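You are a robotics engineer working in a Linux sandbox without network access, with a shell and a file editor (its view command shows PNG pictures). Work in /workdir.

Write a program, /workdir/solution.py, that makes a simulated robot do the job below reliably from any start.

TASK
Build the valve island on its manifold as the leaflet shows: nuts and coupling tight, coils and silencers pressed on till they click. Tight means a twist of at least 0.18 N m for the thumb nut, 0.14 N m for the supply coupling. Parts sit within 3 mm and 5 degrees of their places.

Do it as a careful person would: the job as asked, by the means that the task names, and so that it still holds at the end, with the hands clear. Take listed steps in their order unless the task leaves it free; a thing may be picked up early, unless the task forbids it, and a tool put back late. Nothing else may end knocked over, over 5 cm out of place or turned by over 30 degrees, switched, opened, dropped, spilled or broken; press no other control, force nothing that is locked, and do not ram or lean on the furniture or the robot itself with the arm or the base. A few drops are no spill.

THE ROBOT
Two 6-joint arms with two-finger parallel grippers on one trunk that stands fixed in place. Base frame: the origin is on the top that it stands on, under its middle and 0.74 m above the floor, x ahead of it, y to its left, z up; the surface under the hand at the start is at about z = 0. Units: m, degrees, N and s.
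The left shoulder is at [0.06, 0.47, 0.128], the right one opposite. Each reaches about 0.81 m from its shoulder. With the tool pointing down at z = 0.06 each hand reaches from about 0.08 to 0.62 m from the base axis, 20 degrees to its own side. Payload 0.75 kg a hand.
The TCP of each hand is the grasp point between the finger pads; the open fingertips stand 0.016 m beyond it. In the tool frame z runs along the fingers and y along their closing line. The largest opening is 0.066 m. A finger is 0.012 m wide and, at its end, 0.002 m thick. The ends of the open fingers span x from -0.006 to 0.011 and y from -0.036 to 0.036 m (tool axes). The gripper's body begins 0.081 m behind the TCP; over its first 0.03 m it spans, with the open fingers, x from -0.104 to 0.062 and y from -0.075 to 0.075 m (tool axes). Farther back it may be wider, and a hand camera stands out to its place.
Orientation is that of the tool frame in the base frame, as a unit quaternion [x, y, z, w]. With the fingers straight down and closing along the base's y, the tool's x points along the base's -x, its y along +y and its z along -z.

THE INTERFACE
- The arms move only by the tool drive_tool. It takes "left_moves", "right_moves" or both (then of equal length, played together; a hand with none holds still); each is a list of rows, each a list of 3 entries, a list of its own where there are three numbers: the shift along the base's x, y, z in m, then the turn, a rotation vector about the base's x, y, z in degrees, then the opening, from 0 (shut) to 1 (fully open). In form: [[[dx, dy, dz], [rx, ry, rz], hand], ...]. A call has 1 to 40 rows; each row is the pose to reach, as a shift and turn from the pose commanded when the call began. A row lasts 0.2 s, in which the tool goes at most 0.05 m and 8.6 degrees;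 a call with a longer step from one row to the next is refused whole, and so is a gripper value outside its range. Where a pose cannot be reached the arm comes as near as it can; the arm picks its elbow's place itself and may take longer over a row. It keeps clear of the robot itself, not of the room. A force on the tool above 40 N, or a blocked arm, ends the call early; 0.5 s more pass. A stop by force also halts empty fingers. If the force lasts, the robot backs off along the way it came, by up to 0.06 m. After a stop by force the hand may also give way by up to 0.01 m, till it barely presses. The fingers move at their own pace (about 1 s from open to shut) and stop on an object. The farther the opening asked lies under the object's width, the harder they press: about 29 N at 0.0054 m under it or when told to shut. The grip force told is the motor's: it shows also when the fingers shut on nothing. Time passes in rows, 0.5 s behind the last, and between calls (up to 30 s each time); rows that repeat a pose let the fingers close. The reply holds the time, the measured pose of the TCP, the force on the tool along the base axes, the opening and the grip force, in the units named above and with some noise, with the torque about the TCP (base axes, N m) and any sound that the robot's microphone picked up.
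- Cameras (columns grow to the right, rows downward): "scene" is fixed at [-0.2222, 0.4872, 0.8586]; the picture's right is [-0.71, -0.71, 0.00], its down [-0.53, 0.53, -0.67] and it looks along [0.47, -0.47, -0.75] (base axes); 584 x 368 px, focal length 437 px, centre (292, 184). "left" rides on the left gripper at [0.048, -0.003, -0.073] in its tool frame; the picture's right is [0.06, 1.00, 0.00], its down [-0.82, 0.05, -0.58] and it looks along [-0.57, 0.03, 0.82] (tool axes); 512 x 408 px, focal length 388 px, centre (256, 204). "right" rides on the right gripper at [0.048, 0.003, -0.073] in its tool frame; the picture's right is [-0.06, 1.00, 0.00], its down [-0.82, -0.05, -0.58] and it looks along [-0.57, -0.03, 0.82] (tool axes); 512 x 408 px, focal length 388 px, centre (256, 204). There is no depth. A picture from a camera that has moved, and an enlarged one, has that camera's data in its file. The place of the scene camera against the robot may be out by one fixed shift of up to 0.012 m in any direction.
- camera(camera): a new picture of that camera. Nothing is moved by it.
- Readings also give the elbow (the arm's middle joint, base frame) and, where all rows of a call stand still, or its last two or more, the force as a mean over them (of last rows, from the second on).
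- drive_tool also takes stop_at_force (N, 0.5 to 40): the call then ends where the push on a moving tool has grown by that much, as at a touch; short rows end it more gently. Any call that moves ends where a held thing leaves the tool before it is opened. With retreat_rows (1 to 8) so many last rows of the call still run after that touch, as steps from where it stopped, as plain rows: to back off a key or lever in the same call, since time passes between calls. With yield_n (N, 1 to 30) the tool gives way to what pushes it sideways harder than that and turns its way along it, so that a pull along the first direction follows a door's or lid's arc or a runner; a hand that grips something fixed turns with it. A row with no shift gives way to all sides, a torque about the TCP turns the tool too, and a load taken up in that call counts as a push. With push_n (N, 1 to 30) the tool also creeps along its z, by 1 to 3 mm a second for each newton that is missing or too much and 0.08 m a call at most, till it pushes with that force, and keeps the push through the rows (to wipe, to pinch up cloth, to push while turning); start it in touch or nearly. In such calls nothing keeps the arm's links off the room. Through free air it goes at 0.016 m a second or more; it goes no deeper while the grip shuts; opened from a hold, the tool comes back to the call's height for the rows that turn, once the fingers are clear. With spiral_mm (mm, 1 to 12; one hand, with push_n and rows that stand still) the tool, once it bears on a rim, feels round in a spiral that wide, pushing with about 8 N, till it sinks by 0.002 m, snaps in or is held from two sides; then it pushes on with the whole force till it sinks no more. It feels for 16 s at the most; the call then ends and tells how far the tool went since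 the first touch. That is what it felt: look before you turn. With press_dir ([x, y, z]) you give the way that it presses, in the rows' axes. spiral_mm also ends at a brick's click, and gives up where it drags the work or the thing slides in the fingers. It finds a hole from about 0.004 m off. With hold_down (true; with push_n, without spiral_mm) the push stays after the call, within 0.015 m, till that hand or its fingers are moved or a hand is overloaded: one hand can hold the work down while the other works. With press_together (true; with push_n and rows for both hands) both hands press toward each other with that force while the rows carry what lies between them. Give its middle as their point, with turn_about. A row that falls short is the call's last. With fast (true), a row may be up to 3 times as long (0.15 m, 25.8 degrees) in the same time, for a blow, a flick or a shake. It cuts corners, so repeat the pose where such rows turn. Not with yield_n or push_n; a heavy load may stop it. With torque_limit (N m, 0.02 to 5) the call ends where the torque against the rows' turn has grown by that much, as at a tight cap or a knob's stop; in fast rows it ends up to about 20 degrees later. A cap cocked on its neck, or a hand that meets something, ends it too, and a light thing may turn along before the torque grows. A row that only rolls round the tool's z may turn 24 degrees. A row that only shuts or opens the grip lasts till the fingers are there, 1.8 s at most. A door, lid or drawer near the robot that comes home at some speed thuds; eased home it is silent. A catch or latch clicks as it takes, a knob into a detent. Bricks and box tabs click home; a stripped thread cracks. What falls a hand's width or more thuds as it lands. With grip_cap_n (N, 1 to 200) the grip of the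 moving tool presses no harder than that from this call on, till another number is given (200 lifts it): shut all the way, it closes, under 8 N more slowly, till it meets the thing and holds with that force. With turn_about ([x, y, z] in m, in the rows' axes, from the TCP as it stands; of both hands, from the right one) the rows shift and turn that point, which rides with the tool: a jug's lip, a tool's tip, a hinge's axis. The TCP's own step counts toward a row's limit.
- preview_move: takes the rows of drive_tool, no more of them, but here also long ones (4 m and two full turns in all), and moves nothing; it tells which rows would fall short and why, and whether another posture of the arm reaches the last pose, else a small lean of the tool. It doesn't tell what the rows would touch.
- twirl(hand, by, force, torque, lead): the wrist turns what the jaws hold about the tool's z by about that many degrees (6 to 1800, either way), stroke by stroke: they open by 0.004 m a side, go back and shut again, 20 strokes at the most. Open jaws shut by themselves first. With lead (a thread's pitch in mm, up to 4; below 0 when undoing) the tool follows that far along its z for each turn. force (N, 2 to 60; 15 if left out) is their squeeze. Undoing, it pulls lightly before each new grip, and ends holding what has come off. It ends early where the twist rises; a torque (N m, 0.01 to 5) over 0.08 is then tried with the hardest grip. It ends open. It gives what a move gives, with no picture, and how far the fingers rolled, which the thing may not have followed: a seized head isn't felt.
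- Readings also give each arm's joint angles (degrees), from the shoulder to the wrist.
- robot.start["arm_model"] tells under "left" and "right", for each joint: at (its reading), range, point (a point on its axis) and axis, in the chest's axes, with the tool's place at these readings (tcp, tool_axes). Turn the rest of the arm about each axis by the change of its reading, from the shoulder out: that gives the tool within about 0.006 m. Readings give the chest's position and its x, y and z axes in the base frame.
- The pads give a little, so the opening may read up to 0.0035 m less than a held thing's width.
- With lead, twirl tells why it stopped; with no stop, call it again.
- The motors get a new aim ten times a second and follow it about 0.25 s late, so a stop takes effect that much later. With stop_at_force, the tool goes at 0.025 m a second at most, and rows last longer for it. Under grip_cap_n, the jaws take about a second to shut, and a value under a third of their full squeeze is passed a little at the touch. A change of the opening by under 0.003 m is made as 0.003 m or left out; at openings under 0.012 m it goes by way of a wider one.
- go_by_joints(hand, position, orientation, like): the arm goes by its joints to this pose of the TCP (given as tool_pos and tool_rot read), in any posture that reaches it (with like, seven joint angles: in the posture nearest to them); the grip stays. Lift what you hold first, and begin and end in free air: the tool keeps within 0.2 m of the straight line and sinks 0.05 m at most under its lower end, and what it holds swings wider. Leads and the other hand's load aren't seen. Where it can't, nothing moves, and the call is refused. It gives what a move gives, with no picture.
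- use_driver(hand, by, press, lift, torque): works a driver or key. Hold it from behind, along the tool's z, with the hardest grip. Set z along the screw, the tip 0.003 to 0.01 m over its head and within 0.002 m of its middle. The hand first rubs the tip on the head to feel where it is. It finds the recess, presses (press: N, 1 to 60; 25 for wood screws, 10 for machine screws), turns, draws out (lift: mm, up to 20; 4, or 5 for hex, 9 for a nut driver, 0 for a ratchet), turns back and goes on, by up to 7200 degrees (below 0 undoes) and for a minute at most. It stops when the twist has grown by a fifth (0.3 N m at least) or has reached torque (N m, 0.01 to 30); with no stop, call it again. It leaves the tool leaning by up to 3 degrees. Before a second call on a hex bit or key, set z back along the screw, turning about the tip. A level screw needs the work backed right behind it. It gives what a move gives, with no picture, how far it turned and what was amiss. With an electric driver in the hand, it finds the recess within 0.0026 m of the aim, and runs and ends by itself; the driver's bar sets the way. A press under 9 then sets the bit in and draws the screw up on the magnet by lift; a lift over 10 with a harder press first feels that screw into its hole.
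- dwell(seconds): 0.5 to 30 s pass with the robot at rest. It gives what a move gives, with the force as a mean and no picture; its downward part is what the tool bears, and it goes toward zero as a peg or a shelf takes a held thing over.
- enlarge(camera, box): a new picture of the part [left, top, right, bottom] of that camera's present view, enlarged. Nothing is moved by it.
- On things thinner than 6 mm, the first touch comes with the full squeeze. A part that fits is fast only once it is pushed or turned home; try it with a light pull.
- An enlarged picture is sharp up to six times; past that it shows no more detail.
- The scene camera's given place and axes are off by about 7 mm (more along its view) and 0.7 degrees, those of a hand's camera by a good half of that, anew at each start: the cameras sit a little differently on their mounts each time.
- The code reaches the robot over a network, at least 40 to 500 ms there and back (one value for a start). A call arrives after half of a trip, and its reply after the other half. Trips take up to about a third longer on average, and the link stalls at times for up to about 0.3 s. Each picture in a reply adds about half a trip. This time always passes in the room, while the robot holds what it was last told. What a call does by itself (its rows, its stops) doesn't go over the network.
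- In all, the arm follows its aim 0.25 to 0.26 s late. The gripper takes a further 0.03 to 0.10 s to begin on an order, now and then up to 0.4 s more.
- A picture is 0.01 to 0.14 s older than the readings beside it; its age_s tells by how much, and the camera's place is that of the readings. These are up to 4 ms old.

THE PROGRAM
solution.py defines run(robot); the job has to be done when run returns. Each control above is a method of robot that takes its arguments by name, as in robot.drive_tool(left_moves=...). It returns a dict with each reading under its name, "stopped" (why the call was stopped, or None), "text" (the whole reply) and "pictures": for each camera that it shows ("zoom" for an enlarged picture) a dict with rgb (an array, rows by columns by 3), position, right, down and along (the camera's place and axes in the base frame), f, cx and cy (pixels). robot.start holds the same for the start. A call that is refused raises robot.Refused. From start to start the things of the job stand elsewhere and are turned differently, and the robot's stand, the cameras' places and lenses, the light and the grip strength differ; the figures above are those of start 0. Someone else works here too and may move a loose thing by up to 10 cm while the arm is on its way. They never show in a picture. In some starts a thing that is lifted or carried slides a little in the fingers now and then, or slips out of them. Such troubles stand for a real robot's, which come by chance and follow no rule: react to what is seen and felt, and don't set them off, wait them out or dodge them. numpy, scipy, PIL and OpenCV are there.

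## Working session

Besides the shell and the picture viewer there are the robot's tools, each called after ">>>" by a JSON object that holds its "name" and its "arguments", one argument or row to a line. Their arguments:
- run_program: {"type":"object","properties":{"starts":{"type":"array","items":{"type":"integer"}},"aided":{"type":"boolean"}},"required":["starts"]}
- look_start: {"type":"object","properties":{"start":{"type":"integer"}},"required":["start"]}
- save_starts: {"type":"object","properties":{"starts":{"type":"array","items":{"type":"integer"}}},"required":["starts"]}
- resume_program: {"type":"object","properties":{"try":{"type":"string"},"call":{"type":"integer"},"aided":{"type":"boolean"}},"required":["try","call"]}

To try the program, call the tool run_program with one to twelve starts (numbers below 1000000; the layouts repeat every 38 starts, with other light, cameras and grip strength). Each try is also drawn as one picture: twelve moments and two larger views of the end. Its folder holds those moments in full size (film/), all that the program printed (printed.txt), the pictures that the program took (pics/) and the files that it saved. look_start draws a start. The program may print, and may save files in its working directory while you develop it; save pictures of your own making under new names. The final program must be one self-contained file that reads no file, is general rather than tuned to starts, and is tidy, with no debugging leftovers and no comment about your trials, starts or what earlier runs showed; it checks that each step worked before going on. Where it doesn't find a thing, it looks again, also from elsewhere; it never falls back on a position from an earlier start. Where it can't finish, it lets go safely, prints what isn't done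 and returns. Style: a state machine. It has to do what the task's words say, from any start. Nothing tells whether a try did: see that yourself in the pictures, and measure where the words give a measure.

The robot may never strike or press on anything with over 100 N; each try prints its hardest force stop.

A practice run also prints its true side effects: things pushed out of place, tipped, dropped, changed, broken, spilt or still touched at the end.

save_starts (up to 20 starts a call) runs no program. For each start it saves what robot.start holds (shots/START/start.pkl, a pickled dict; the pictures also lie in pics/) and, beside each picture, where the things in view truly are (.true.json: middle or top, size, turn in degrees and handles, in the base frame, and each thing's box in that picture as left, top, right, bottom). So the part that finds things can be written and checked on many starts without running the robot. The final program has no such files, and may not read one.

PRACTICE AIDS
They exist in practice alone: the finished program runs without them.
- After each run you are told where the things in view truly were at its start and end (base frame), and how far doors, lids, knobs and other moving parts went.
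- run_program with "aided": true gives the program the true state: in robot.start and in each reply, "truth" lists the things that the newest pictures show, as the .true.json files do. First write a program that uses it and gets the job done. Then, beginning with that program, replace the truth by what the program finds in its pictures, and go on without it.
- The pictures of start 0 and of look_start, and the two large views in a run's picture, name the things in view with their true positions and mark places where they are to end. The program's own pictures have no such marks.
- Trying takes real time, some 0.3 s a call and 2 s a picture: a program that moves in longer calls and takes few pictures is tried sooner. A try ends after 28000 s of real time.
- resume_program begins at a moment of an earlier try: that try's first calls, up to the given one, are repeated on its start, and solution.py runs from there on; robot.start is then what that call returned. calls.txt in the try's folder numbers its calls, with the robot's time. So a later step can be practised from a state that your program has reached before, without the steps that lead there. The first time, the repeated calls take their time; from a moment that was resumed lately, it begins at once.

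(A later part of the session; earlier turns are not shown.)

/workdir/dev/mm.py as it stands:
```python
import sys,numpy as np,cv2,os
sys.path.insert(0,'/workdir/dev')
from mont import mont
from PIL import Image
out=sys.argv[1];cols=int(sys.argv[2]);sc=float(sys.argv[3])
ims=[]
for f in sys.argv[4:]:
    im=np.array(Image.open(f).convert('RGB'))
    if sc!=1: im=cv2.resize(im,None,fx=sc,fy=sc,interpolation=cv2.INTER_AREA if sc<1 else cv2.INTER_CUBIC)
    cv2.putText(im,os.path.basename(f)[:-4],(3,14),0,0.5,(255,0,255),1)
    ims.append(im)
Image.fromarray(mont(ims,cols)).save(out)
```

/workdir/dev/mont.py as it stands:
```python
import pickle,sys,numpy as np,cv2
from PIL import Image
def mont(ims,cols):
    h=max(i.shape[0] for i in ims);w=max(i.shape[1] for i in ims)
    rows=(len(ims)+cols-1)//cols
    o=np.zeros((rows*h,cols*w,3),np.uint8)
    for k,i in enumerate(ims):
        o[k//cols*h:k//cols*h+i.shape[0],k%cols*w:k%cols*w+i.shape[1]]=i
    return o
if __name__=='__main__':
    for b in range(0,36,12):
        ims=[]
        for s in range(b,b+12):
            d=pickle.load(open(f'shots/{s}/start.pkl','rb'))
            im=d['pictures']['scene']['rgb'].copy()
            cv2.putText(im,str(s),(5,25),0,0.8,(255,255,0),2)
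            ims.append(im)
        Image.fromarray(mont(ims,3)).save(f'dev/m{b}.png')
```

```bash
cd /workdir; cat src/a_geom.py src/b_shape.py src/c_fit.py
```

```text
import cv2
import numpy as np
from scipy.spatial.transform import Rotation

# ---------------------------------------------------------------------------------------------
# Poses: 4 x 4 matrices. All lengths are in mm, all angles in degrees.
# ---------------------------------------------------------------------------------------------

X, Y, Z = np.eye(3)
RAD = np.pi / 180


def pose(place=(0, 0, 0), turn=(0, 0, 0)):
    """A pose from a place and a rotation vector (or a rotation matrix)."""
    T = np.eye(4)
    turn = np.asarray(turn, float)
    T[:3, :3] = turn if turn.ndim == 2 else cv2.Rodrigues(turn * RAD)[0]
    T[:3, 3] = place
    return T


def shift(x=0.0, y=0.0, z=0.0):
    return pose((x, y, z))


def spin(axis, angle):
    return pose(turn=np.asarray(axis) * angle)


def inv(T):
    return pose(-T[:3, :3].T @ T[:3, 3], T[:3, :3].T)


def apply(T, points):
    return np.asarray(points, float) @ T[:3, :3].T + T[:3, 3]


def turn_of(T):
    return Rotation.from_matrix(T[:3, :3]).as_rotvec(degrees=True)


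def twist_of(T):
    return np.r_[T[:3, 3], turn_of(T)]


def from_twist(v):
    return pose(v[:3], v[3:6])


def heading(T, axis=0):
    return np.degrees(np.arctan2(T[1, axis], T[0, axis]))


def wrap(angle, period=360):
    return (angle + period / 2) % period - period / 2


def norm(v):
    return float(np.linalg.norm(v))


def unit(v):
    return v / (np.linalg.norm(v, axis=-1, keepdims=True) + 1e-12)


def angle_between(a, b):
    return float(np.degrees(np.arccos(np.clip(unit(a) @ unit(b), -1, 1))))


# ---------------------------------------------------------------------------------------------
# Shapes: points along the edges of a thing, and convex hulls that hide what is behind them.
# ---------------------------------------------------------------------------------------------

# A surface's look: weights of R, G and B that are higher on it than beside it; and whether
# that sign can be trusted (mirroring metal may be lighter or darker than what is around it).
LOOKS = {
    "black": (-0.33, -0.34, -0.33, 1),
    "white": (0.33, 0.34, 0.33, 1),
    "brass": (0.25, 0.0, -0.95, 1),
    "amber": (0.7, 0.0, -0.7, 1),
    "bore": (-0.7, -0.3, 0.0, 1),
    "blue": (-0.8, -0.2, 0.5, 1),
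    "red": (0.6, -0.8, 0.0, 1),
    "metal": (0.33, 0.34, 0.33, 0),
}


def circle(radius, sides=32, phase=0.0):
    a = np.arange(sides) * 2 * np.pi / sides + phase * RAD
    return radius * np.c_[np.cos(a), np.sin(a)]


def rounded(x0, x1, y0, y1, radius=0.0):
    """Outline of a rectangle, counter-clockwise, with rounded corners."""
    corners = [(x1 - radius, y1 - radius), (x0 + radius, y1 - radius),
               (x0 + radius, y0 + radius), (x1 - radius, y0 + radius)]
    if not radius:
        return np.array(corners, float)
    a = np.linspace(0, np.pi / 2, 6)
    return np.vstack([c + radius * np.c_[np.cos(a + k * np.pi / 2), np.sin(a + k * np.pi / 2)]
                      for k, c in enumerate(corners)])


class Shape:
    """Edge points, each with its tangent, its two faces' normals, its outward way and its look."""

    FIELDS = ("point", "tangent", "face_a", "face_b", "out", "look", "length", "rim", "crease")

    def __init__(self, spacing=1.0):
        self.spacing = spacing
        self.rows = []
        self.hulls = []

    def edge(self, p, q, face_a, face_b, out, look, rim, crease):
        if rim or crease:
            count = self.pieces(norm(q - p))
            for s in (np.arange(count) + 0.5) / count:
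                self.rows.append((p + s * (q - p), unit(q - p), face_a, face_b, out, LOOKS[look],
                                  norm(q - p) / count, rim, crease))

    def pieces(self, length):
        return max(1, round(length / self.spacing))

    def loft(self, rings, look, at=np.eye(4), rim=1.0, crease=0.3, foot=1.0):
        """A solid through rings of (outline, height). The weights tell how well its edges show:
        rim against the background, crease between two of its faces, foot for its lowest ring."""
        V = np.array([apply(at, np.c_[outline, np.full(len(outline), z)]) for outline, z in rings])
        nxt = np.roll(V, -1, axis=1)
        up = at[:3, 2]
        N = unit(np.cross(nxt[1:] - V[:-1], V[1:] - nxt[:-1]))
        caps = np.broadcast_to(up, (1,) + N.shape[1:])
        bands = np.concatenate([-caps, N, caps])
        for k in range(len(V)):
            for i in range(V.shape[1]):
                pairs = [(V[k, i], nxt[k, i], bands[k, i], bands[k + 1, i], foot if k == 0 else 1)]
                if k < len(N):
                    pairs.append((V[k, i], V[k + 1, i], N[k, i - 1], N[k, i], 1))
                for p, q, a, b, weight in pairs:
                    self.edge(p, q, a, b, unit(a + b), look, rim * weight, crease * weight * (a @ b < 0.87))
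        for k in range(len(N)):
            if rings[k + 1][1] > rings[k][1]:
                normals = np.vstack([N[k], -up, up])
                self.hull(normals, np.vstack([V[k], V[k + 1]]))
        return self

    def hull(self, normals, corners):
        middle = (corners.max(0) + corners.min(0)) / 2
        self.hulls.append((normals, (corners @ normals.T).max(0), middle,
                           np.linalg.norm(corners - middle, axis=1).max(), corners))

    def prism(self, outline, z0, z1, look, **options):
        return self.loft([(outline, z0), (outline, z1)], look, **options)

    def lathe(self, profile, look, sides=24, **options):
        return self.loft([(circle(r, sides), z) for r, z in profile], look, **options)

    def patch(self, outline, z, look, at=np.eye(4), weight=1.0):
        """A hole or mark on a face that looks along z."""
        V = apply(at, np.c_[outline, np.full(len(outline), z)])
        up = at[:3, 2]
        for p, q in zip(V, np.roll(V, -1, axis=0)):
            self.edge(p, q, up, up, unit(np.cross(q - p, up)), look, 0, weight)
        return self

    def band(self, outline, z, look, at=np.eye(4), weight=1.0):
        """The line round a solid below which it has this look."""
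        V = apply(at, np.c_[outline, np.full(len(outline), z)])
        up = at[:3, 2]
        for p, q in zip(V, np.roll(V, -1, axis=0)):
            side = unit(np.cross(q - p, up))
            self.edge(p, q, side, side, up, look, 0, weight)
        return self

    def done(self):
        for name, column in zip(self.FIELDS, zip(*self.rows)):
            setattr(self, name, np.array(column, float))
        self.corners = np.vstack([h[4] for h in self.hulls])
        self.middle = (self.corners.max(0) + self.corners.min(0)) / 2
        self.radius = np.linalg.norm(self.corners - self.middle, axis=1).max()
        del self.rows
        return self

    def hides(self, eye, points, margin):
        """Which points (in the shape's frame) the shape, grown by margin, hides from the eye."""
        hidden = np.zeros(len(points), bool)
        rays = points - eye
        ways = unit(rays)
        for normals, offsets, middle, radius, _ in self.hulls:
            to = middle - eye
            near = np.flatnonzero((to @ to - (ways @ to) ** 2 < (radius + abs(margin)) ** 2) & ~hidden)
            if len(near):
                rate = rays[near] @ normals.T
                rate[np.abs(rate) < 1e-9] = 1e-9
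                t = (offsets + margin - normals @ eye) / rate
                enter = np.where(rate < 0, t, 0).max(1)
                leave = np.where(rate > 0, t, 1).min(1)
                hidden[near] = np.maximum(enter, 0) < np.minimum(leave, 1)
        return hidden


# ---------------------------------------------------------------------------------------------
# Pictures, and fitting a shape's pose to the edges in them.
# ---------------------------------------------------------------------------------------------

class View:
    """A picture with its camera's pose (x right, y down, z along) in some frame."""

    def __init__(self, picture, camera):
        self.rgb = np.asarray(picture["rgb"])
        self.f = float(picture["f"])
        self.centre = np.array([picture["cx"], picture["cy"]], float) - 0.5
        self.size = np.array(self.rgb.shape[1::-1])
        self.camera = camera
        level = np.percentile(self.rgb[::4, ::4].mean(2), 70)
        self.gain = 120 / np.clip(level, 60, 160)
        self.blurs = {}

    def blurred(self, sigma):
        if sigma not in self.blurs:
            self.blurs[sigma] = cv2.GaussianBlur(self.rgb.astype(np.float32) * self.gain, (0, 0), sigma)
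        return self.blurs[sigma]

    def project(self, points):
        """Pixels and depths of points."""
        c = apply(inv(self.camera), points)
        depth = c[..., 2]
        return self.centre + self.f * c[..., :2] / np.maximum(depth, 1)[..., None], depth

    def inside(self, pixels, border=0):
        return np.all((pixels >= border) & (pixels <= self.size - 1 - border), axis=-1)

    def rays(self, pixels):
        d = (np.asarray(pixels, float) - self.centre) / self.f
        return np.concatenate([d, np.ones_like(d[..., :1])], -1) @ self.camera[:3, :3].T

    def on_level(self, pixels, z):
        """Where the rays through these pixels meet the level z."""
        d = self.rays(pixels)
        eye = self.camera[:3, 3]
        return eye + d * ((z - eye[2]) / np.minimum(d[..., 2], -1e-3))[..., None]

    def sample(self, pixels, sigma):
        flat = pixels.astype(np.float32).reshape(len(pixels), -1, 2)
        values = cv2.remap(self.blurred(sigma), flat, None, cv2.INTER_LINEAR, borderMode=cv2.BORDER_REPLICATE)
        return values.reshape(pixels.shape[:-1] + (3,))


class Contour:
    """The edge points of a shape at a pose that a view should show."""

    def __init__(self, shape, T, view, blockers=(), most=700):
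        eye = apply(inv(T), view.camera[:3, 3])
        to_eye = unit(eye - shape.point)
        a, b = (np.einsum("ij,ij->i", to_eye, n) for n in (shape.face_a, shape.face_b))
        is_rim = (a > 0) != (b > 0)
        weight = np.where(is_rim, shape.rim, shape.crease * (np.minimum(a, b) > 0.1))
        index = np.flatnonzero(weight > 0)
        pixels, depth = view.project(apply(T, shape.point[index]))
        index = index[view.inside(pixels, 3) & (depth > 20)]
        index = index[~shape.hides(eye, shape.point[index], -0.12)]
        for other, other_pose, margin in blockers:
            back = inv(other_pose)
            index = index[~other.hides(apply(back, view.camera[:3, 3]), apply(back @ T, shape.point[index]), margin)]
        thinning = max(1.0, len(index) / most)
        index = index[(np.arange(0, len(index) - 0.5, thinning)).astype(int)]
        self.index, self.view = index, view
        self.point = shape.point[index]
        self.pixels, depth = view.project(apply(T, self.point))
        along = (view.project(apply(T, self.point + 0.1 * shape.tangent[index]))[0] - self.pixels) / 0.1
        out = view.project(apply(T, self.point + 0.1 * shape.out[index]))[0] - self.pixels
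        self.along = unit(along)
        self.normal = self.along[:, ::-1] * [1, -1]
        self.normal *= np.where(np.einsum("ij,ij->i", self.normal, out) < 0, -1, 1)[:, None]
        self.scale = view.f / depth
        # How many independent pieces of edge each point stands for.
        self.weight = weight[index] * np.minimum(shape.length[index] * thinning * np.linalg.norm(along, axis=1) / 5, 1.5)
        self.look = shape.look[index].copy()
        plain = ~is_rim[index] & (np.einsum("ij,ij->i", shape.face_a[index], shape.face_b[index]) < 0.99)
        self.look[plain] = LOOKS["metal"]

    def response(self, pixels, sigma):
        """How much like its edge the picture is (0 to 1) at pixels, an array (point, place, 2)."""
        step = self.normal[:, None] * sigma
        drop = self.view.sample(pixels - step, sigma) - self.view.sample(pixels + step, sigma)
        value = np.einsum("ijk,ik->ij", drop, self.look[:, :3])
        value = np.where(self.look[:, 3:] > 0, np.maximum(value, 0), np.abs(value))
        return value / (value + 14)

    def peaks(self, reach, count=3):
        """The strongest edges within reach (mm) along each normal: offsets (pixels) and strengths."""
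        span = float(np.clip(reach * np.median(self.scale), 2.5, 60))
        sigma = 1.0 if span < 12 else 1.6 if span < 30 else 2.5
        s = np.arange(-span - sigma, span + 1.01 * sigma, sigma / 2)
        line = self.pixels[:, None] + s[:, None] * self.normal[:, None]
        r = self.response(line, sigma)
        raw = r / (1 - r)
        left, mid, right = raw[:, :-2], raw[:, 1:-1], raw[:, 2:]
        strength = np.where((mid > left) & (mid >= right), r[:, 1:-1], 0)
        fine = (right - left) / (2 * np.maximum(2 * mid - left - right, 1e-6))
        offsets = s[1:-1] + np.clip(fine, -0.5, 0.5) * sigma / 2
        best = np.argsort(-strength, axis=1)[:, :count]
        return np.take_along_axis(offsets, best, 1), np.take_along_axis(strength, best, 1)

    def jacobian(self, T):
        """Pixels along the normals for a twist of the shape in its own frame."""
        to_camera = inv(self.view.camera) @ T
        c = apply(to_camera, self.point)
        across = np.einsum("ij,ij->i", self.normal, c[:, :2]) / c[:, 2]
        g = (np.c_[self.normal, -across] * (self.view.f / c[:, 2:])) @ to_camera[:3, :3]
        return np.c_[g, np.cross(self.point, g) * RAD]

    def moved(self, T):
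        return np.einsum("ij,ij->i", self.view.project(apply(T, self.point))[0] - self.pixels, self.normal)


def match(offsets, strengths, at, width):
    """Each point's likely edge and how sure that is, when it now lies at `at` along its normal."""
    gap = offsets - at[:, None]
    w = strengths ** 2 * np.exp(-0.5 * (gap / width[:, None]) ** 2)
    total = w.sum(1)
    return (w * gap).sum(1) / (total + 1e-9), total / (total + 0.06)


class Fit:
    """A fitted pose, its information matrix (for twists in its own frame) and the share of its
    edges that the pictures bear out."""

    def __init__(self, T, information, quality, amount):
        self.T, self.information, self.quality, self.amount = T, information, quality, amount


def belief(spread):
    """The information matrix for these standard deviations of a twist."""
    return np.diag(1 / np.asarray(spread, float) ** 2)


def fit(shape, T, views, prior, blockers=(), reaches=(2.5, 1.2, 0.6), start=None):
    """Moves the shape onto the edges in the views. T is expected, with the information `prior`."""
    expected = T
    T = T if start is None else start
    result = Fit(T, np.zeros((6, 6)), 0.0, 0.0)
    for reach in reaches:
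        contours = [c for c in (Contour(shape, T, view, blockers) for view in views) if len(c.index) > 3]
        if not contours:
            break
        edges = [c.peaks(reach) for c in contours]
        for narrowing in (0.6, 0.45, 0.33, 0.25, 0.25):
            H, g, found, total = np.zeros((6, 6)), np.zeros(6), 0.0, 0.0
            for c, (offsets, strengths) in zip(contours, edges):
                width = np.maximum(narrowing * reach * c.scale, 0.8)
                gap, sure = match(offsets, strengths, c.moved(T), width)
                J = c.jacobian(T)
                w = c.weight * sure / (1 + (0.12 * c.scale) ** 2)
                H += (J.T * w) @ J
                g += (J.T * w) @ gap
                found += c.weight @ sure
                total += c.weight.sum()
            T = T @ from_twist(np.linalg.solve(H + prior, g + prior @ twist_of(inv(T) @ expected)))
        result = Fit(T, H, found / total, found)
    return result
```

```bash
cd /workdir; cat dev/x0.py dev/util.py dev/kin0.py dev/ba.py dev/models0.py dev/fingers0.py
```

```text
import numpy as np, time, pickle, cv2
from scipy.spatial.transform import Rotation as Rot
DOWN=np.array([[-1.,0,0],[0,1,0],[0,0,-1]])
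def rz(d): return Rot.from_euler('z',d,degrees=True).as_matrix()
def ry(d): return Rot.from_euler('y',d,degrees=True).as_matrix()
def rx(d): return Rot.from_euler('x',d,degrees=True).as_matrix()
def proj(p,X):
    d=np.asarray(X)-p['position']; z=d@p['along']
    return np.stack([p['cx']+p['f']*(d@p['right'])/z,p['cy']+p['f']*(d@p['down'])/z],-1)
class Bot:
    def __init__(s,robot):
        s.r=robot; s.last=robot.start; s.log=[]; s.n=0; s.open={'left':1.,'right':1.}; s.npic=0
        s.rec('start',{},robot.start,0)
    def rec(s,name,kw,r,dt):
        e={k:v for k,v in r.items() if k!='pictures'}
        e['pictures']={c:{k:v for k,v in p.items() if k!='rgb'} for c,p in r.get('pictures',{}).items()}
        if name!='start' and e['pictures']: s.npic+=1
        s.log.append(dict(name=name,kw=kw,r=e,n=s.n,pic=s.npic,dt=dt,state={k:v for k,v in s.last.items() if k not in('pictures','text','truth','arm_model')}))
    def call(s,name,**kw):
        t=time.time(); s.n+=1
        r=getattr(s.r,name)(**kw)
        if 'left_tool_pos' in r: s.last=r
        s.rec(name,kw,r,time.time()-t)
        return r
    def save(s): pickle.dump(s.log,open('log.pkl','wb'))
    def pose(s,h): return np.array(s.last[h+'_tool_pos']),Rot.from_quat(s.last[h+'_tool_rot']).as_matrix()
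    def rel(s,h,d,w=(0,0,0),op=None,step=0.03,astep=7,hold=0,**kw):
        if op is not None: s.open[h]=op
        d=np.array(d,float);w=np.array(w,float)
        n=int(max(1,np.ceil(np.linalg.norm(d)/step),np.ceil(np.linalg.norm(w)/astep)))
        rows=[[(d*(i+1)/n).tolist(),(w*(i+1)/n).tolist(),s.open[h]] for i in range(n)]
        rows+=[rows[-1]]*hold
        return s.call('drive_tool',**{h+'_moves':rows},**kw)
    def go(s,h,p,R=None,**kw):
        p0,R0=s.pose(h)
        w=Rot.from_matrix(R@R0.T).as_rotvec(degrees=True) if R is not None else np.zeros(3)
        return s.rel(h,np.array(p)-p0,w,**kw)
    def cam(s,h): 
        r=s.call('camera',camera=h); return r['pictures'][h]
    def zoom(s,h,box): return s.call('enlarge',camera=h,box=[int(round(v)) for v in box])['pictures']['zoom']
    def zoom_at(s,h,p,X,k):
        u=proj(p,X); H,W=p['rgb'].shape[:2]; w,hh=W/k,H/k
        x=np.clip(u[0]-w/2,0,W-w);y=np.clip(u[1]-hh/2,0,H-hh)
        return s.zoom(h,[x,y,x+w,y+hh])
CAMP=np.array([0.048,0,-0.073]); CAMA=np.array([-0.57,0,0.82])
def aim(X,R,dist):
    "tool position such that the camera looks at X from dist"
    return np.array(X)-R@(CAMP+CAMA*dist)
import sys,os,glob,json,pickle,numpy as np,cv2
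from PIL import Image
sys.path.insert(0,'/workdir/dev')
from mont import mont
np.set_printoptions(precision=2,suppress=True,linewidth=200)
def load_src(names,g):
    for n in names: exec(compile(open(f'/workdir/src/{n}.py').read(),n,'exec'),g)
def load_run(d):
    L=pickle.load(open(d+'/log.pkl','rb'))
    fs=sorted(f for f in glob.glob(d+'/pics/*.png') if not os.path.basename(f).startswith('000_'))
    k=0
    for e in L:
        if e['name']=='start': continue
        for c,p in e['r']['pictures'].items():
            assert fs[k].endswith(c+'.png'),(fs[k],c)
            p['file']=fs[k];k+=1
    return L
def pic(e):
    p=list(e['r']['pictures'].values())[0]
    if 'rgb' not in p: p['rgb']=np.array(Image.open(p['file']).convert('RGB'))
    return p
def campose(p):
    from scipy.spatial.transform import Rotation
    T=np.eye(4);T[:3,:3]=Rotation.from_matrix(np.c_[p['right'],p['down'],p['along']]).as_matrix();T[:3,3]=np.array(p['position'])*1000
    return T
def draw(view,contours,k=1,label=None,base=None):
    im=cv2.resize(view.rgb,None,fx=k,fy=k,interpolation=cv2.INTER_CUBIC) if base is None else base
    cols=[(0,255,0),(255,0,255),(0,255,255),(255,255,0),(255,80,80)]
    for j,c in enumerate(contours):
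        for u in c.pixels:
            x,y=np.round((u+0.5)*k-0.5).astype(int)
            if 0<=x<im.shape[1] and 0<=y<im.shape[0]: im[y,x]=cols[j%5]
            if k<=1 and 0<=x<im.shape[1]-1 and 0<=y<im.shape[0]: im[y,x+1]=cols[j%5]
    if label is not None: cv2.putText(im,str(label),(3,14),0,0.5,(255,0,255),1)
    return im
def save(ims,cols,f='/workdir/dev/a.png'): Image.fromarray(mont(ims,cols)).save(f)
class Kin:
    def __init__(s,m,chest):
        k=[0,1,3,4,5,6]
        s.at=np.array(m['at'])[k]; s.p=(np.array(m['point'])[k]+chest)*1000; s.a=unit(np.array(m['axis'])[k])
        s.T0=pose((np.array(m['tcp'])+chest)*1000,Rotation.from_matrix(np.array(m['tool_axes']).T).as_matrix())
    def fk(s,q,jac=False):
        T=np.eye(4);A=[];P=[]
        for a,p,d in zip(s.a,s.p,q-s.at):
            A.append(T[:3,:3]@a);P.append(apply(T,p))
            R=cv2.Rodrigues(a*d*RAD)[0]; T=T@pose(p-R@p,R)
        T=T@s.T0
        if not jac: return T
        A=np.array(A);P=np.array(P)
        return T,np.vstack([np.cross(A,T[:3,3]-P).T*RAD,A.T])
    def ik(s,T,q):
        q=np.array(q,float)
        for i in range(30):
            F,J=s.fk(q,True); e=np.r_[T[:3,3]-F[:3,3],turn_of(T@inv(F))]
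            q+=np.clip(np.linalg.solve(J.T@J+1e-6*np.eye(6),J.T@e),-20,20)
            if norm(e)<1e-5: break
        return q
def tool(r,h): return pose(np.array(r[h+'_tool_pos'])*1000,Rotation.from_quat(r[h+'_tool_rot']).as_matrix())
def joints(r,h): return np.array(r[h+'_joint angles'])[[0,1,3,4,5,6]]
from util import *
load_src(['a_geom','b_shape','c_fit'],globals()); exec(open('/workdir/dev/kin0.py').read())
_Shape=Shape
class Shape(_Shape):
    tape=None; replay=None
    def pieces(s,l):
        if Shape.replay is not None: return next(Shape.replay)
        n=_Shape.pieces(s,l)
        if Shape.tape is not None: Shape.tape.append(n)
        return n
def with_derivs(factory,P,names,eps=0.01):
    Shape.tape=[];Shape.replay=None
    S=factory(P);tape=Shape.tape;Shape.tape=None;D=[]
    for n in names:
        Shape.replay=iter(tape);Q=dict(P);Q[n]+=eps
        D.append((factory(Q).point-S.point)/eps)
    Shape.replay=None
    return S,np.array(D)
def search(shape,T,views,blockers,span=12,step=1.0):
    "2D shift search in the first view"
    v=views[0];c=Contour(shape,T,v,blockers,most=300)
    if len(c.index)<10: return T
    sc=np.median(c.scale);g=np.arange(-span,span+.1,step)*sc
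    d=np.array(np.meshgrid(g,g)).reshape(2,-1).T
    r=c.response(c.pixels[:,None]+d[None],max(1.0,round(step*sc*0.6*2)/2))
    w=c.weight*np.where(c.look[:,3]>0,1,0.3)
    b=d[np.argmax(w@r)]/sc
    return pose(v.camera[:3,:2]@b)@T
def ba_step(factory,P,names,groups,reach,damp=1.0,most=1500,fixed_prior=None):
    """groups: dict(T,views,blockers,prior,T0[,factory])"""
    cache={}
    n=len(names);HH=np.eye(n)*damp;gg=np.zeros(n);keep=[]
    for G in groups:
        key=G.get('arg',())
        if key not in cache: cache[key]=with_derivs(lambda p:factory(p,*key),P,names)
        S,D=cache[key]
        T=G['T'];A=np.zeros((6+n,6+n));b=np.zeros(6+n);f=t=0
        for v in G['views']:
            c=Contour(S,T,v,G['blockers'],most=most)
            if len(c.index)<4: continue
            off,st=c.peaks(reach);gap,sure=match(off,st,np.zeros(len(off)),np.maximum(0.35*reach*c.scale,0.8))
            J=c.jacobian(T);Jp=np.einsum('kij,ij->ik',D[:,c.index],J[:,:3]);J=np.c_[J,Jp]
            w=c.weight*sure/(1+(0.12*c.scale)**2)
            A+=(J.T*w)@J;b+=(J.T*w)@gap;f+=c.weight@sure;t+=c.weight.sum()
        G['q']=f/(t+1e-9)
        A[:6,:6]+=G['prior'];b[:6]+=G['prior']@twist_of(inv(T)@G['T0'])
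        Ai=np.linalg.inv(A[:6,:6])
        HH+=A[6:,6:]-A[6:,:6]@Ai@A[:6,6:];gg+=b[6:]-A[6:,:6]@Ai@b[:6]
        keep.append((Ai,A[:6,6:],b[:6]))
    dp=np.linalg.solve(HH,gg)
    for G,(Ai,B,b) in zip(groups,keep): G['T']=G['T']@from_twist(Ai@(b-B@dp))
    for k,d in zip(names,dp): P[k]+=d
    return dp,np.sqrt(np.diag(np.linalg.inv(HH)))
def show(P,names=None,sd=None):
    print(', '.join(f'{k}={P[k]:.2f}'+(f'({sd[i]:.2f})' if sd is not None else '') for i,k in enumerate(names or P)))
def mkview(rgb,f,c,cam): return View(dict(rgb=rgb,f=f,cx=c[0]+.5,cy=c[1]+.5),cam)
MP=dict(pitch=38.,yb=-14.,ys=14.,H=38.,plate=10.,bx0=-163.,bx1=124.,by0=-37.,by1=37.,px0=-181.,px1=147.,py0=-55.,py1=55.,pr=6.,
 br=4.5,brt=2.9,bh=10.,bc=3.,bb=2.2, sr=2.8,srt=1.3,sh=10.,sc=3.,sb=0.7,
 ex=99.,ey=26.,er=5.,ert=3.2,eh=11.,ec=3.,eb=2.4, ax=-143.,ay=6.,ar=6.2,art=4.4,ah=10.,ac=2.,ab=3.2,
 tx=99.,ty=-17.,hr=6.5,hh=20.,tr=4.,trt=2.8,th=45.,tc=2., ux=7.,uz=24.,ur=6.2,uh=4.,ub=3.,
 wx0=-173.,wx1=139.,wy=46.,wr=4.5,wh=3.,wb=1.6,bev=0.8)
def manifold(p=MP):
    p=type('P',(),p); s=Shape(1.0)
    s.prism(rounded(p.px0,p.px1,p.py0,p.py1,p.pr),0,p.plate,'black',crease=0.1,rim=0.6)
    b=p.bev
    s.loft([(rounded(p.bx0,p.bx1,p.by0,p.by1),p.plate),(rounded(p.bx0,p.bx1,p.by0,p.by1),p.H-b),(rounded(p.bx0+b,p.bx1-b,p.by0+b,p.by1-b),p.H)],'metal',rim=0.5,crease=0.15,foot=0.3)
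    def pin(x,y,r,rt,h,c,b):
        at=shift(x,y,p.H)
        s.lathe([(r,0),(r,h-c),(rt,h)],'brass',at=at,crease=0,foot=0); s.patch(circle(b,16),h,'bore',at=at)
    for k in range(4):
        x=(k-1.5)*p.pitch
        pin(x,p.yb,p.br,p.brt,p.bh,p.bc,p.bb); pin(x,p.ys,p.sr,p.srt,p.sh,p.sc,p.sb)
        at=shift(x+p.ux,p.by0,p.uz)@spin(X,90)
        s.lathe([(p.ur,0),(p.ur,p.uh)],'blue',at=at,crease=0,foot=0)
    for sg in(-1,1):
        pin(sg*p.ex,p.ey,p.er,p.ert,p.eh,p.ec,p.eb)
        at=shift(sg*p.tx,p.ty,p.H)
        s.prism(circle(p.hr,6),0,p.hh,'metal',at=at,foot=0.5,crease=0.5)
        s.lathe([(p.tr,p.hh),(p.tr,p.th-p.tc),(p.trt,p.th)],'metal',at=at,crease=0,foot=0)
        for x in(p.wx0,p.wx1):
            at=shift(x,p.wy1 if sg>0 else -p.wy,p.plate)
            s.lathe([(p.wr,0),(p.wr,p.wh*0.4),(p.wr*0.7,p.wh)],'white',at=at,crease=0)
    pin(p.ax,p.ay,p.ar,p.art,p.ah,p.ac,p.ab)
    return s.done()
FP=dict(xa0=-4.5,xb0=4.5,t0=2.,g0=0.,xa1=-22.,xb1=22.,t1=21.5,g1=1.,z0=16.)
def fingers(p,w=66.):
    p=type('P',(),p); s=Shape(1.0)
    for sg in (1,-1):
        def ring(xa,xb,g,t): return rounded(xa,xb,*sorted((sg*(w/2+g),sg*(w/2+t))))
        s.loft([(ring(p.xa1,p.xb1,p.g1,p.t1),-34),(ring(p.xa0,p.xb0,p.g0,p.t0),p.z0)],'black',crease=0,foot=0)
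        s.prism(rounded(-28,31,*sorted((sg*(w/2+1),sg*(w/2+29)))),-62,-44,'black',rim=0,crease=0)
    return s.done()
FP.update(xb0=5.53,t0=1.03,g0=-0.27,xa1=-22.92,xb1=15.46,t1=23.17,g1=4.94)
```

```bash
cd /workdir; ls runs/006_start0/pics | head -80; ls runs/006_start0; cat shots/0/pics/*scene.true.json 2>/dev/null | head -c 1500; ls shots/0 shots/0/pics; cat dev/t6.py dev/t7.py dev/e2.py
```

```text
000_left.json
000_left.png
000_right.json
000_right.png
000_scene.json
000_scene.png
004_left.json
004_left.png
005_zoom.json
005_zoom.png
007_left.json
007_left.png
008_zoom.json
008_zoom.png
010_left.json
010_left.png
011_zoom.json
011_zoom.png
014_left.json
014_left.png
015_zoom.json
015_zoom.png
017_left.json
017_left.png
018_zoom.json
018_zoom.png
020_left.json
020_left.png
021_zoom.json
021_zoom.png
024_left.json
024_left.png
025_zoom.json
025_zoom.png
027_left.json
027_left.png
028_zoom.json
028_zoom.png
030_left.json
030_left.png
031_zoom.json
031_zoom.png
034_left.json
034_left.png
035_zoom.json
035_zoom.png
039_right.json
039_right.png
040_zoom.json
040_zoom.png
042_right.json
042_right.png
043_zoom.json
043_zoom.png
045_right.json
045_right.png
046_zoom.json
046_zoom.png
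049_right.json
049_right.png
050_zoom.json
050_zoom.png
052_right.json
052_right.png
053_zoom.json
053_zoom.png
055_right.json
055_right.png
056_zoom.json
056_zoom.png
059_right.json
059_right.png
060_zoom.json
060_zoom.png
062_right.json
062_right.png
063_zoom.json
063_zoom.png
066_right.json
066_right.png
calls.txt
film
film.png
log.pkl
pics
printed.txt
solution.py
{"time_s": 0.0, "things": [{"name": "silver air valve", "centre": [0.202, 0.279, 0.03], "size": [0.024, 0.054, 0.06], "yaw": 173.0, "tilt": 0, "foot_top_z": [0.0, 0.06], "box": [208, 279, 237, 308]}, {"name": "red air valve", "centre": [0.282, 0.197, 0.03], "size": [0.024, 0.054, 0.06], "yaw": 130.0, "tilt": 0, "foot_top_z": [0.0, 0.06], "box": [216, 236, 242, 257]}, {"name": "silver air valve", "centre": [0.132, -0.086, 0.03], "size": [0.024, 0.054, 0.06], "yaw": -121.0, "tilt": 0, "foot_top_z": [0.0, 0.06], "box": [350, 198, 367, 228]}, {"name": "blanking block", "centre": [0.432, 0.22, 0.015], "size": [0.024, 0.054, 0.03], "yaw": -137.0, "tilt": 0, "foot_top_z": [0.0, 0.03]}, {"name": "clamp bar", "centre": [0.301, 0.395, 0.005], "size": [0.22, 0.016, 0.01], "yaw": -156.0, "tilt": 0, "foot_top_z": [0.0, 0.01], "box": [105, 281, 198, 323]}, {"name": "thumb nut", "centre": [0.458, 0.155, 0.008], "size": [0.026, 0.026, 0.015], "yaw": -27.0, "tilt": 0, "foot_top_z": [0.0, 0.015], "box": [193, 193, 203, 203]}, {"name": "thumb nut", "centre": [0.423, 0.052, 0.008], "size": [0.026, 0.026, 0.015], "yaw": -139.0, "tilt": 0, "foot_top_z": [0.0, 0.015], "box": [232, 179, 242, 189]}, {"name": "solenoid coil", "centre": [0.404, -0.064, 0.014], "size": [0.024, 0.041, 0.028], "yaw": -114.0, "tilt": 0, "foot_top_z": [0.0, 0.028], "box": [269, 157, 281, 173]}, {"name": "solenoid coil", "centre": [0.443, -0.256, 0.014], "size":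 [0.024, 0.041, 0.028], "yaw": -73.0, "tilt": 0, "foot_top_z": [shots/0:
pics
start.pkl

shots/0/pics:
000_left.json
000_left.png
000_left.true.json
000_right.json
000_right.png
000_right.true.json
000_scene.json
000_scene.png
000_scene.true.json
from ba import *
exec(open('fingers0.py').read());exec(open('models0.py').read())
F=fingers(FP,66)
MP.update(py0=-50,py1=50,wy=42,by0=-35,by1=35,px0=-178,px1=140,wx0=-170,wx1=132)
M=manifold(MP)
G=[]
for d in('007_start0','007_start38'):
    L=load_run('/workdir/runs/'+d);off={}
    for h in('left','right'):
        dd=pickle.load(open(f'/workdir/shots/{d.split("start")[1]}/start.pkl','rb'))
        p=dd['pictures'][h];v=View(p,campose(p));T=tool(dd,h)
        off[h]=inv(v.camera)@fit(F,T,[v],belief([5,5,5,.4,.4,.4]),reaches=(3,3,2,1,0.5),start=search(F,T,[v],[],10)).T
    for i,e in enumerate(L):
        if e['name']=='camera':
            h=e['kw']['camera'];vs=[View(pic(x),campose(pic(x))) for x in(e,L[i+1])]
            B=[(F,vs[0].camera@off[h],1.0)]
            T0=shift(302,-68,0)@spin(Z,-93)
            best=None
            for yaw in(-5,-2.5,0,2.5,5):
              for dz in (-8,0,8):
                T=search(M,shift(z=dz)@T0@spin(Z,yaw),vs,B,18,1.5)
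                f=fit(M,T0,vs[:1],belief([20,20,20,4,4,4]),B,(4,3,2),start=T)
                if best is None or f.amount>best.amount:best=f
            f=fit(M,T0,vs,belief([20,20,20,4,4,4]),B,(2,1.2),start=best.T)
            G.append(dict(T=f.T,T0=T0,views=vs,blockers=B,prior=belief([30,30,30,6,6,6]),h=h,run=d,state=e['state'],q=f.quality,off=off[h]))
for g in G:
    for v in g['views']: v.blurs={}
pickle.dump([{k:(v if k not in('views','blockers') else None) for k,v in g.items()}|dict(pics=[(v.rgb,v.f,v.centre,v.camera) for v in g['views']]) for g in G],open('man_groups.pkl','wb'))
print(np.array([g['q'] for g in G]))
save([draw(g['views'][0],[Contour(M,g['T'],g['views'][0],g['blockers'],2000)],label=i) for i,g in enumerate(G)][:34:3],4)
from ba import *
exec(open('fingers0.py').read());exec(open('models0.py').read())
F=fingers(FP,66)
MP.update(py0=-50,py1=53,wy=42,by0=-35,by1=39,px0=-176,px1=140,wx0=-168,wx1=132,ax=-140,ex=98,tx=98,wy1=44)
src=open('models0.py').read().replace("at=shift(x,sg*p.wy,p.plate)","at=shift(x,p.wy1 if sg>0 else -p.wy,p.plate)")
open('models0.py','w').write(src); P=dict(MP); exec(src); MP=P
G=pickle.load(open('man_groups.pkl','rb'))
for g in G:
    g['views']=[mkview(*p) for p in g['pics']];g['blockers']=[(F,g['views'][0].camera@g['off'],1.0)]
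MP['yc']=0
names=[k for k in MP if k not in('pitch','yb','H','yc','bev','pr','wh','wb','ub')]
for it,reach in enumerate([4]*6+[2.5]*8+[1.2]*8+[0.6]*6):
    dp,sd=ba_step(manifold,MP,names,G,reach,damp=30 if reach>2 else 5)
    if it in (5,13,21,27):
        M=manifold(MP)
        for g in G:
            for v in g['views']:v.blurs={}
            best=fit(M,g['T0'],g['views'],g['prior'],g['blockers'],(2,1),start=g['T'])
            if best.quality<0.6:
              for k in range(6):
                T=search(M,g['T']@from_twist(np.random.randn(6)*[1,1,5,2,1,1.5]),g['views'],g['blockers'],8,1)
                f=fit(M,g['T0'],g['views'],g['prior'],g['blockers'],(4,3,2,1),start=T)
                if f.amount>best.amount:best=f
            g['T']=best.T
        show(MP,names,sd);print(np.array([g['q'] for g in G]))
pickle.dump((MP,[{k:(v if k not in('views','blockers') else None) for k,v in g.items()} for g in G]),open('man_groups2.pkl','wb'))
M=manifold(MP)
save([draw(g['views'][i%2],[Contour(M,g['T'],g['views'][i%2],g['blockers'],1000)],label=i) for i,g in enumerate(G)][:34:3],4)
def run(robot):
    b=Bot(robot); T=robot.start['truth']
    C=np.array([0.30,-0.05,0.04])
    rng=np.random.default_rng(0)
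    try:
        for h,sg in (('left',1),('right',-1)):
            o='right' if h=='left' else 'left'
            b.go(o,[0.3,-0.47*sg,0.25],DOWN)
            for yaw,pitch,roll,dist,dy in ((0,25,0,0.27,0),(0,0,0,0.27,0),(0,-15,0,0.27,0),(0,0,0,0.18,0.08),(0,0,0,0.18,-0.08),(0,0,0,0.16,0),(-45*sg,0,0,0.2,0),(-90*sg,0,0,0.2,0),(-90*sg,25,0,0.2,0),(-135*sg,0,0,0.2,0),(-170*sg,0,0,0.2,0),(-90*sg,0,0,0.2,0.05),(0,0,0,0.2,0),(45*sg,0,0,0.2,0),(90*sg,0,0,0.2,0),(0,0,20,0.2,0),(0,0,-20,0.2,0)):
                R=rz(yaw)@ry(pitch)@rx(roll)@DOWN
                c=C+[0,dy,0]
                p=aim(c,R,dist)
                b.go(h,p,R,hold=2); im=b.cam(h); b.zoom_at(h,im,c,2)
            b.go(h,[0.3,0.47*sg,0.25],DOWN)
    finally: b.save()
```

View /workdir/start0/pics/000_scene.png

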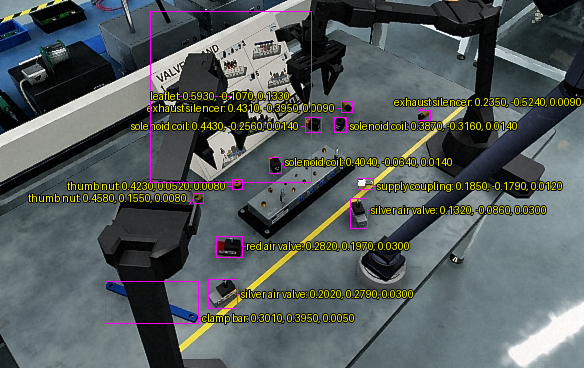

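```bash
cd /workdir; python3 dev/mm.py dev/a.png 4 0.9 $(ls runs/006_start0/pics/*zoom.png | head -12); python3 dev/mm.py dev/b.png 4 0.9 $(ls runs/006_start0/pics/*zoom.png | tail -n +13); ls runs/006_start0/pics/*zoom.png | wc -l
```

```text
20
```

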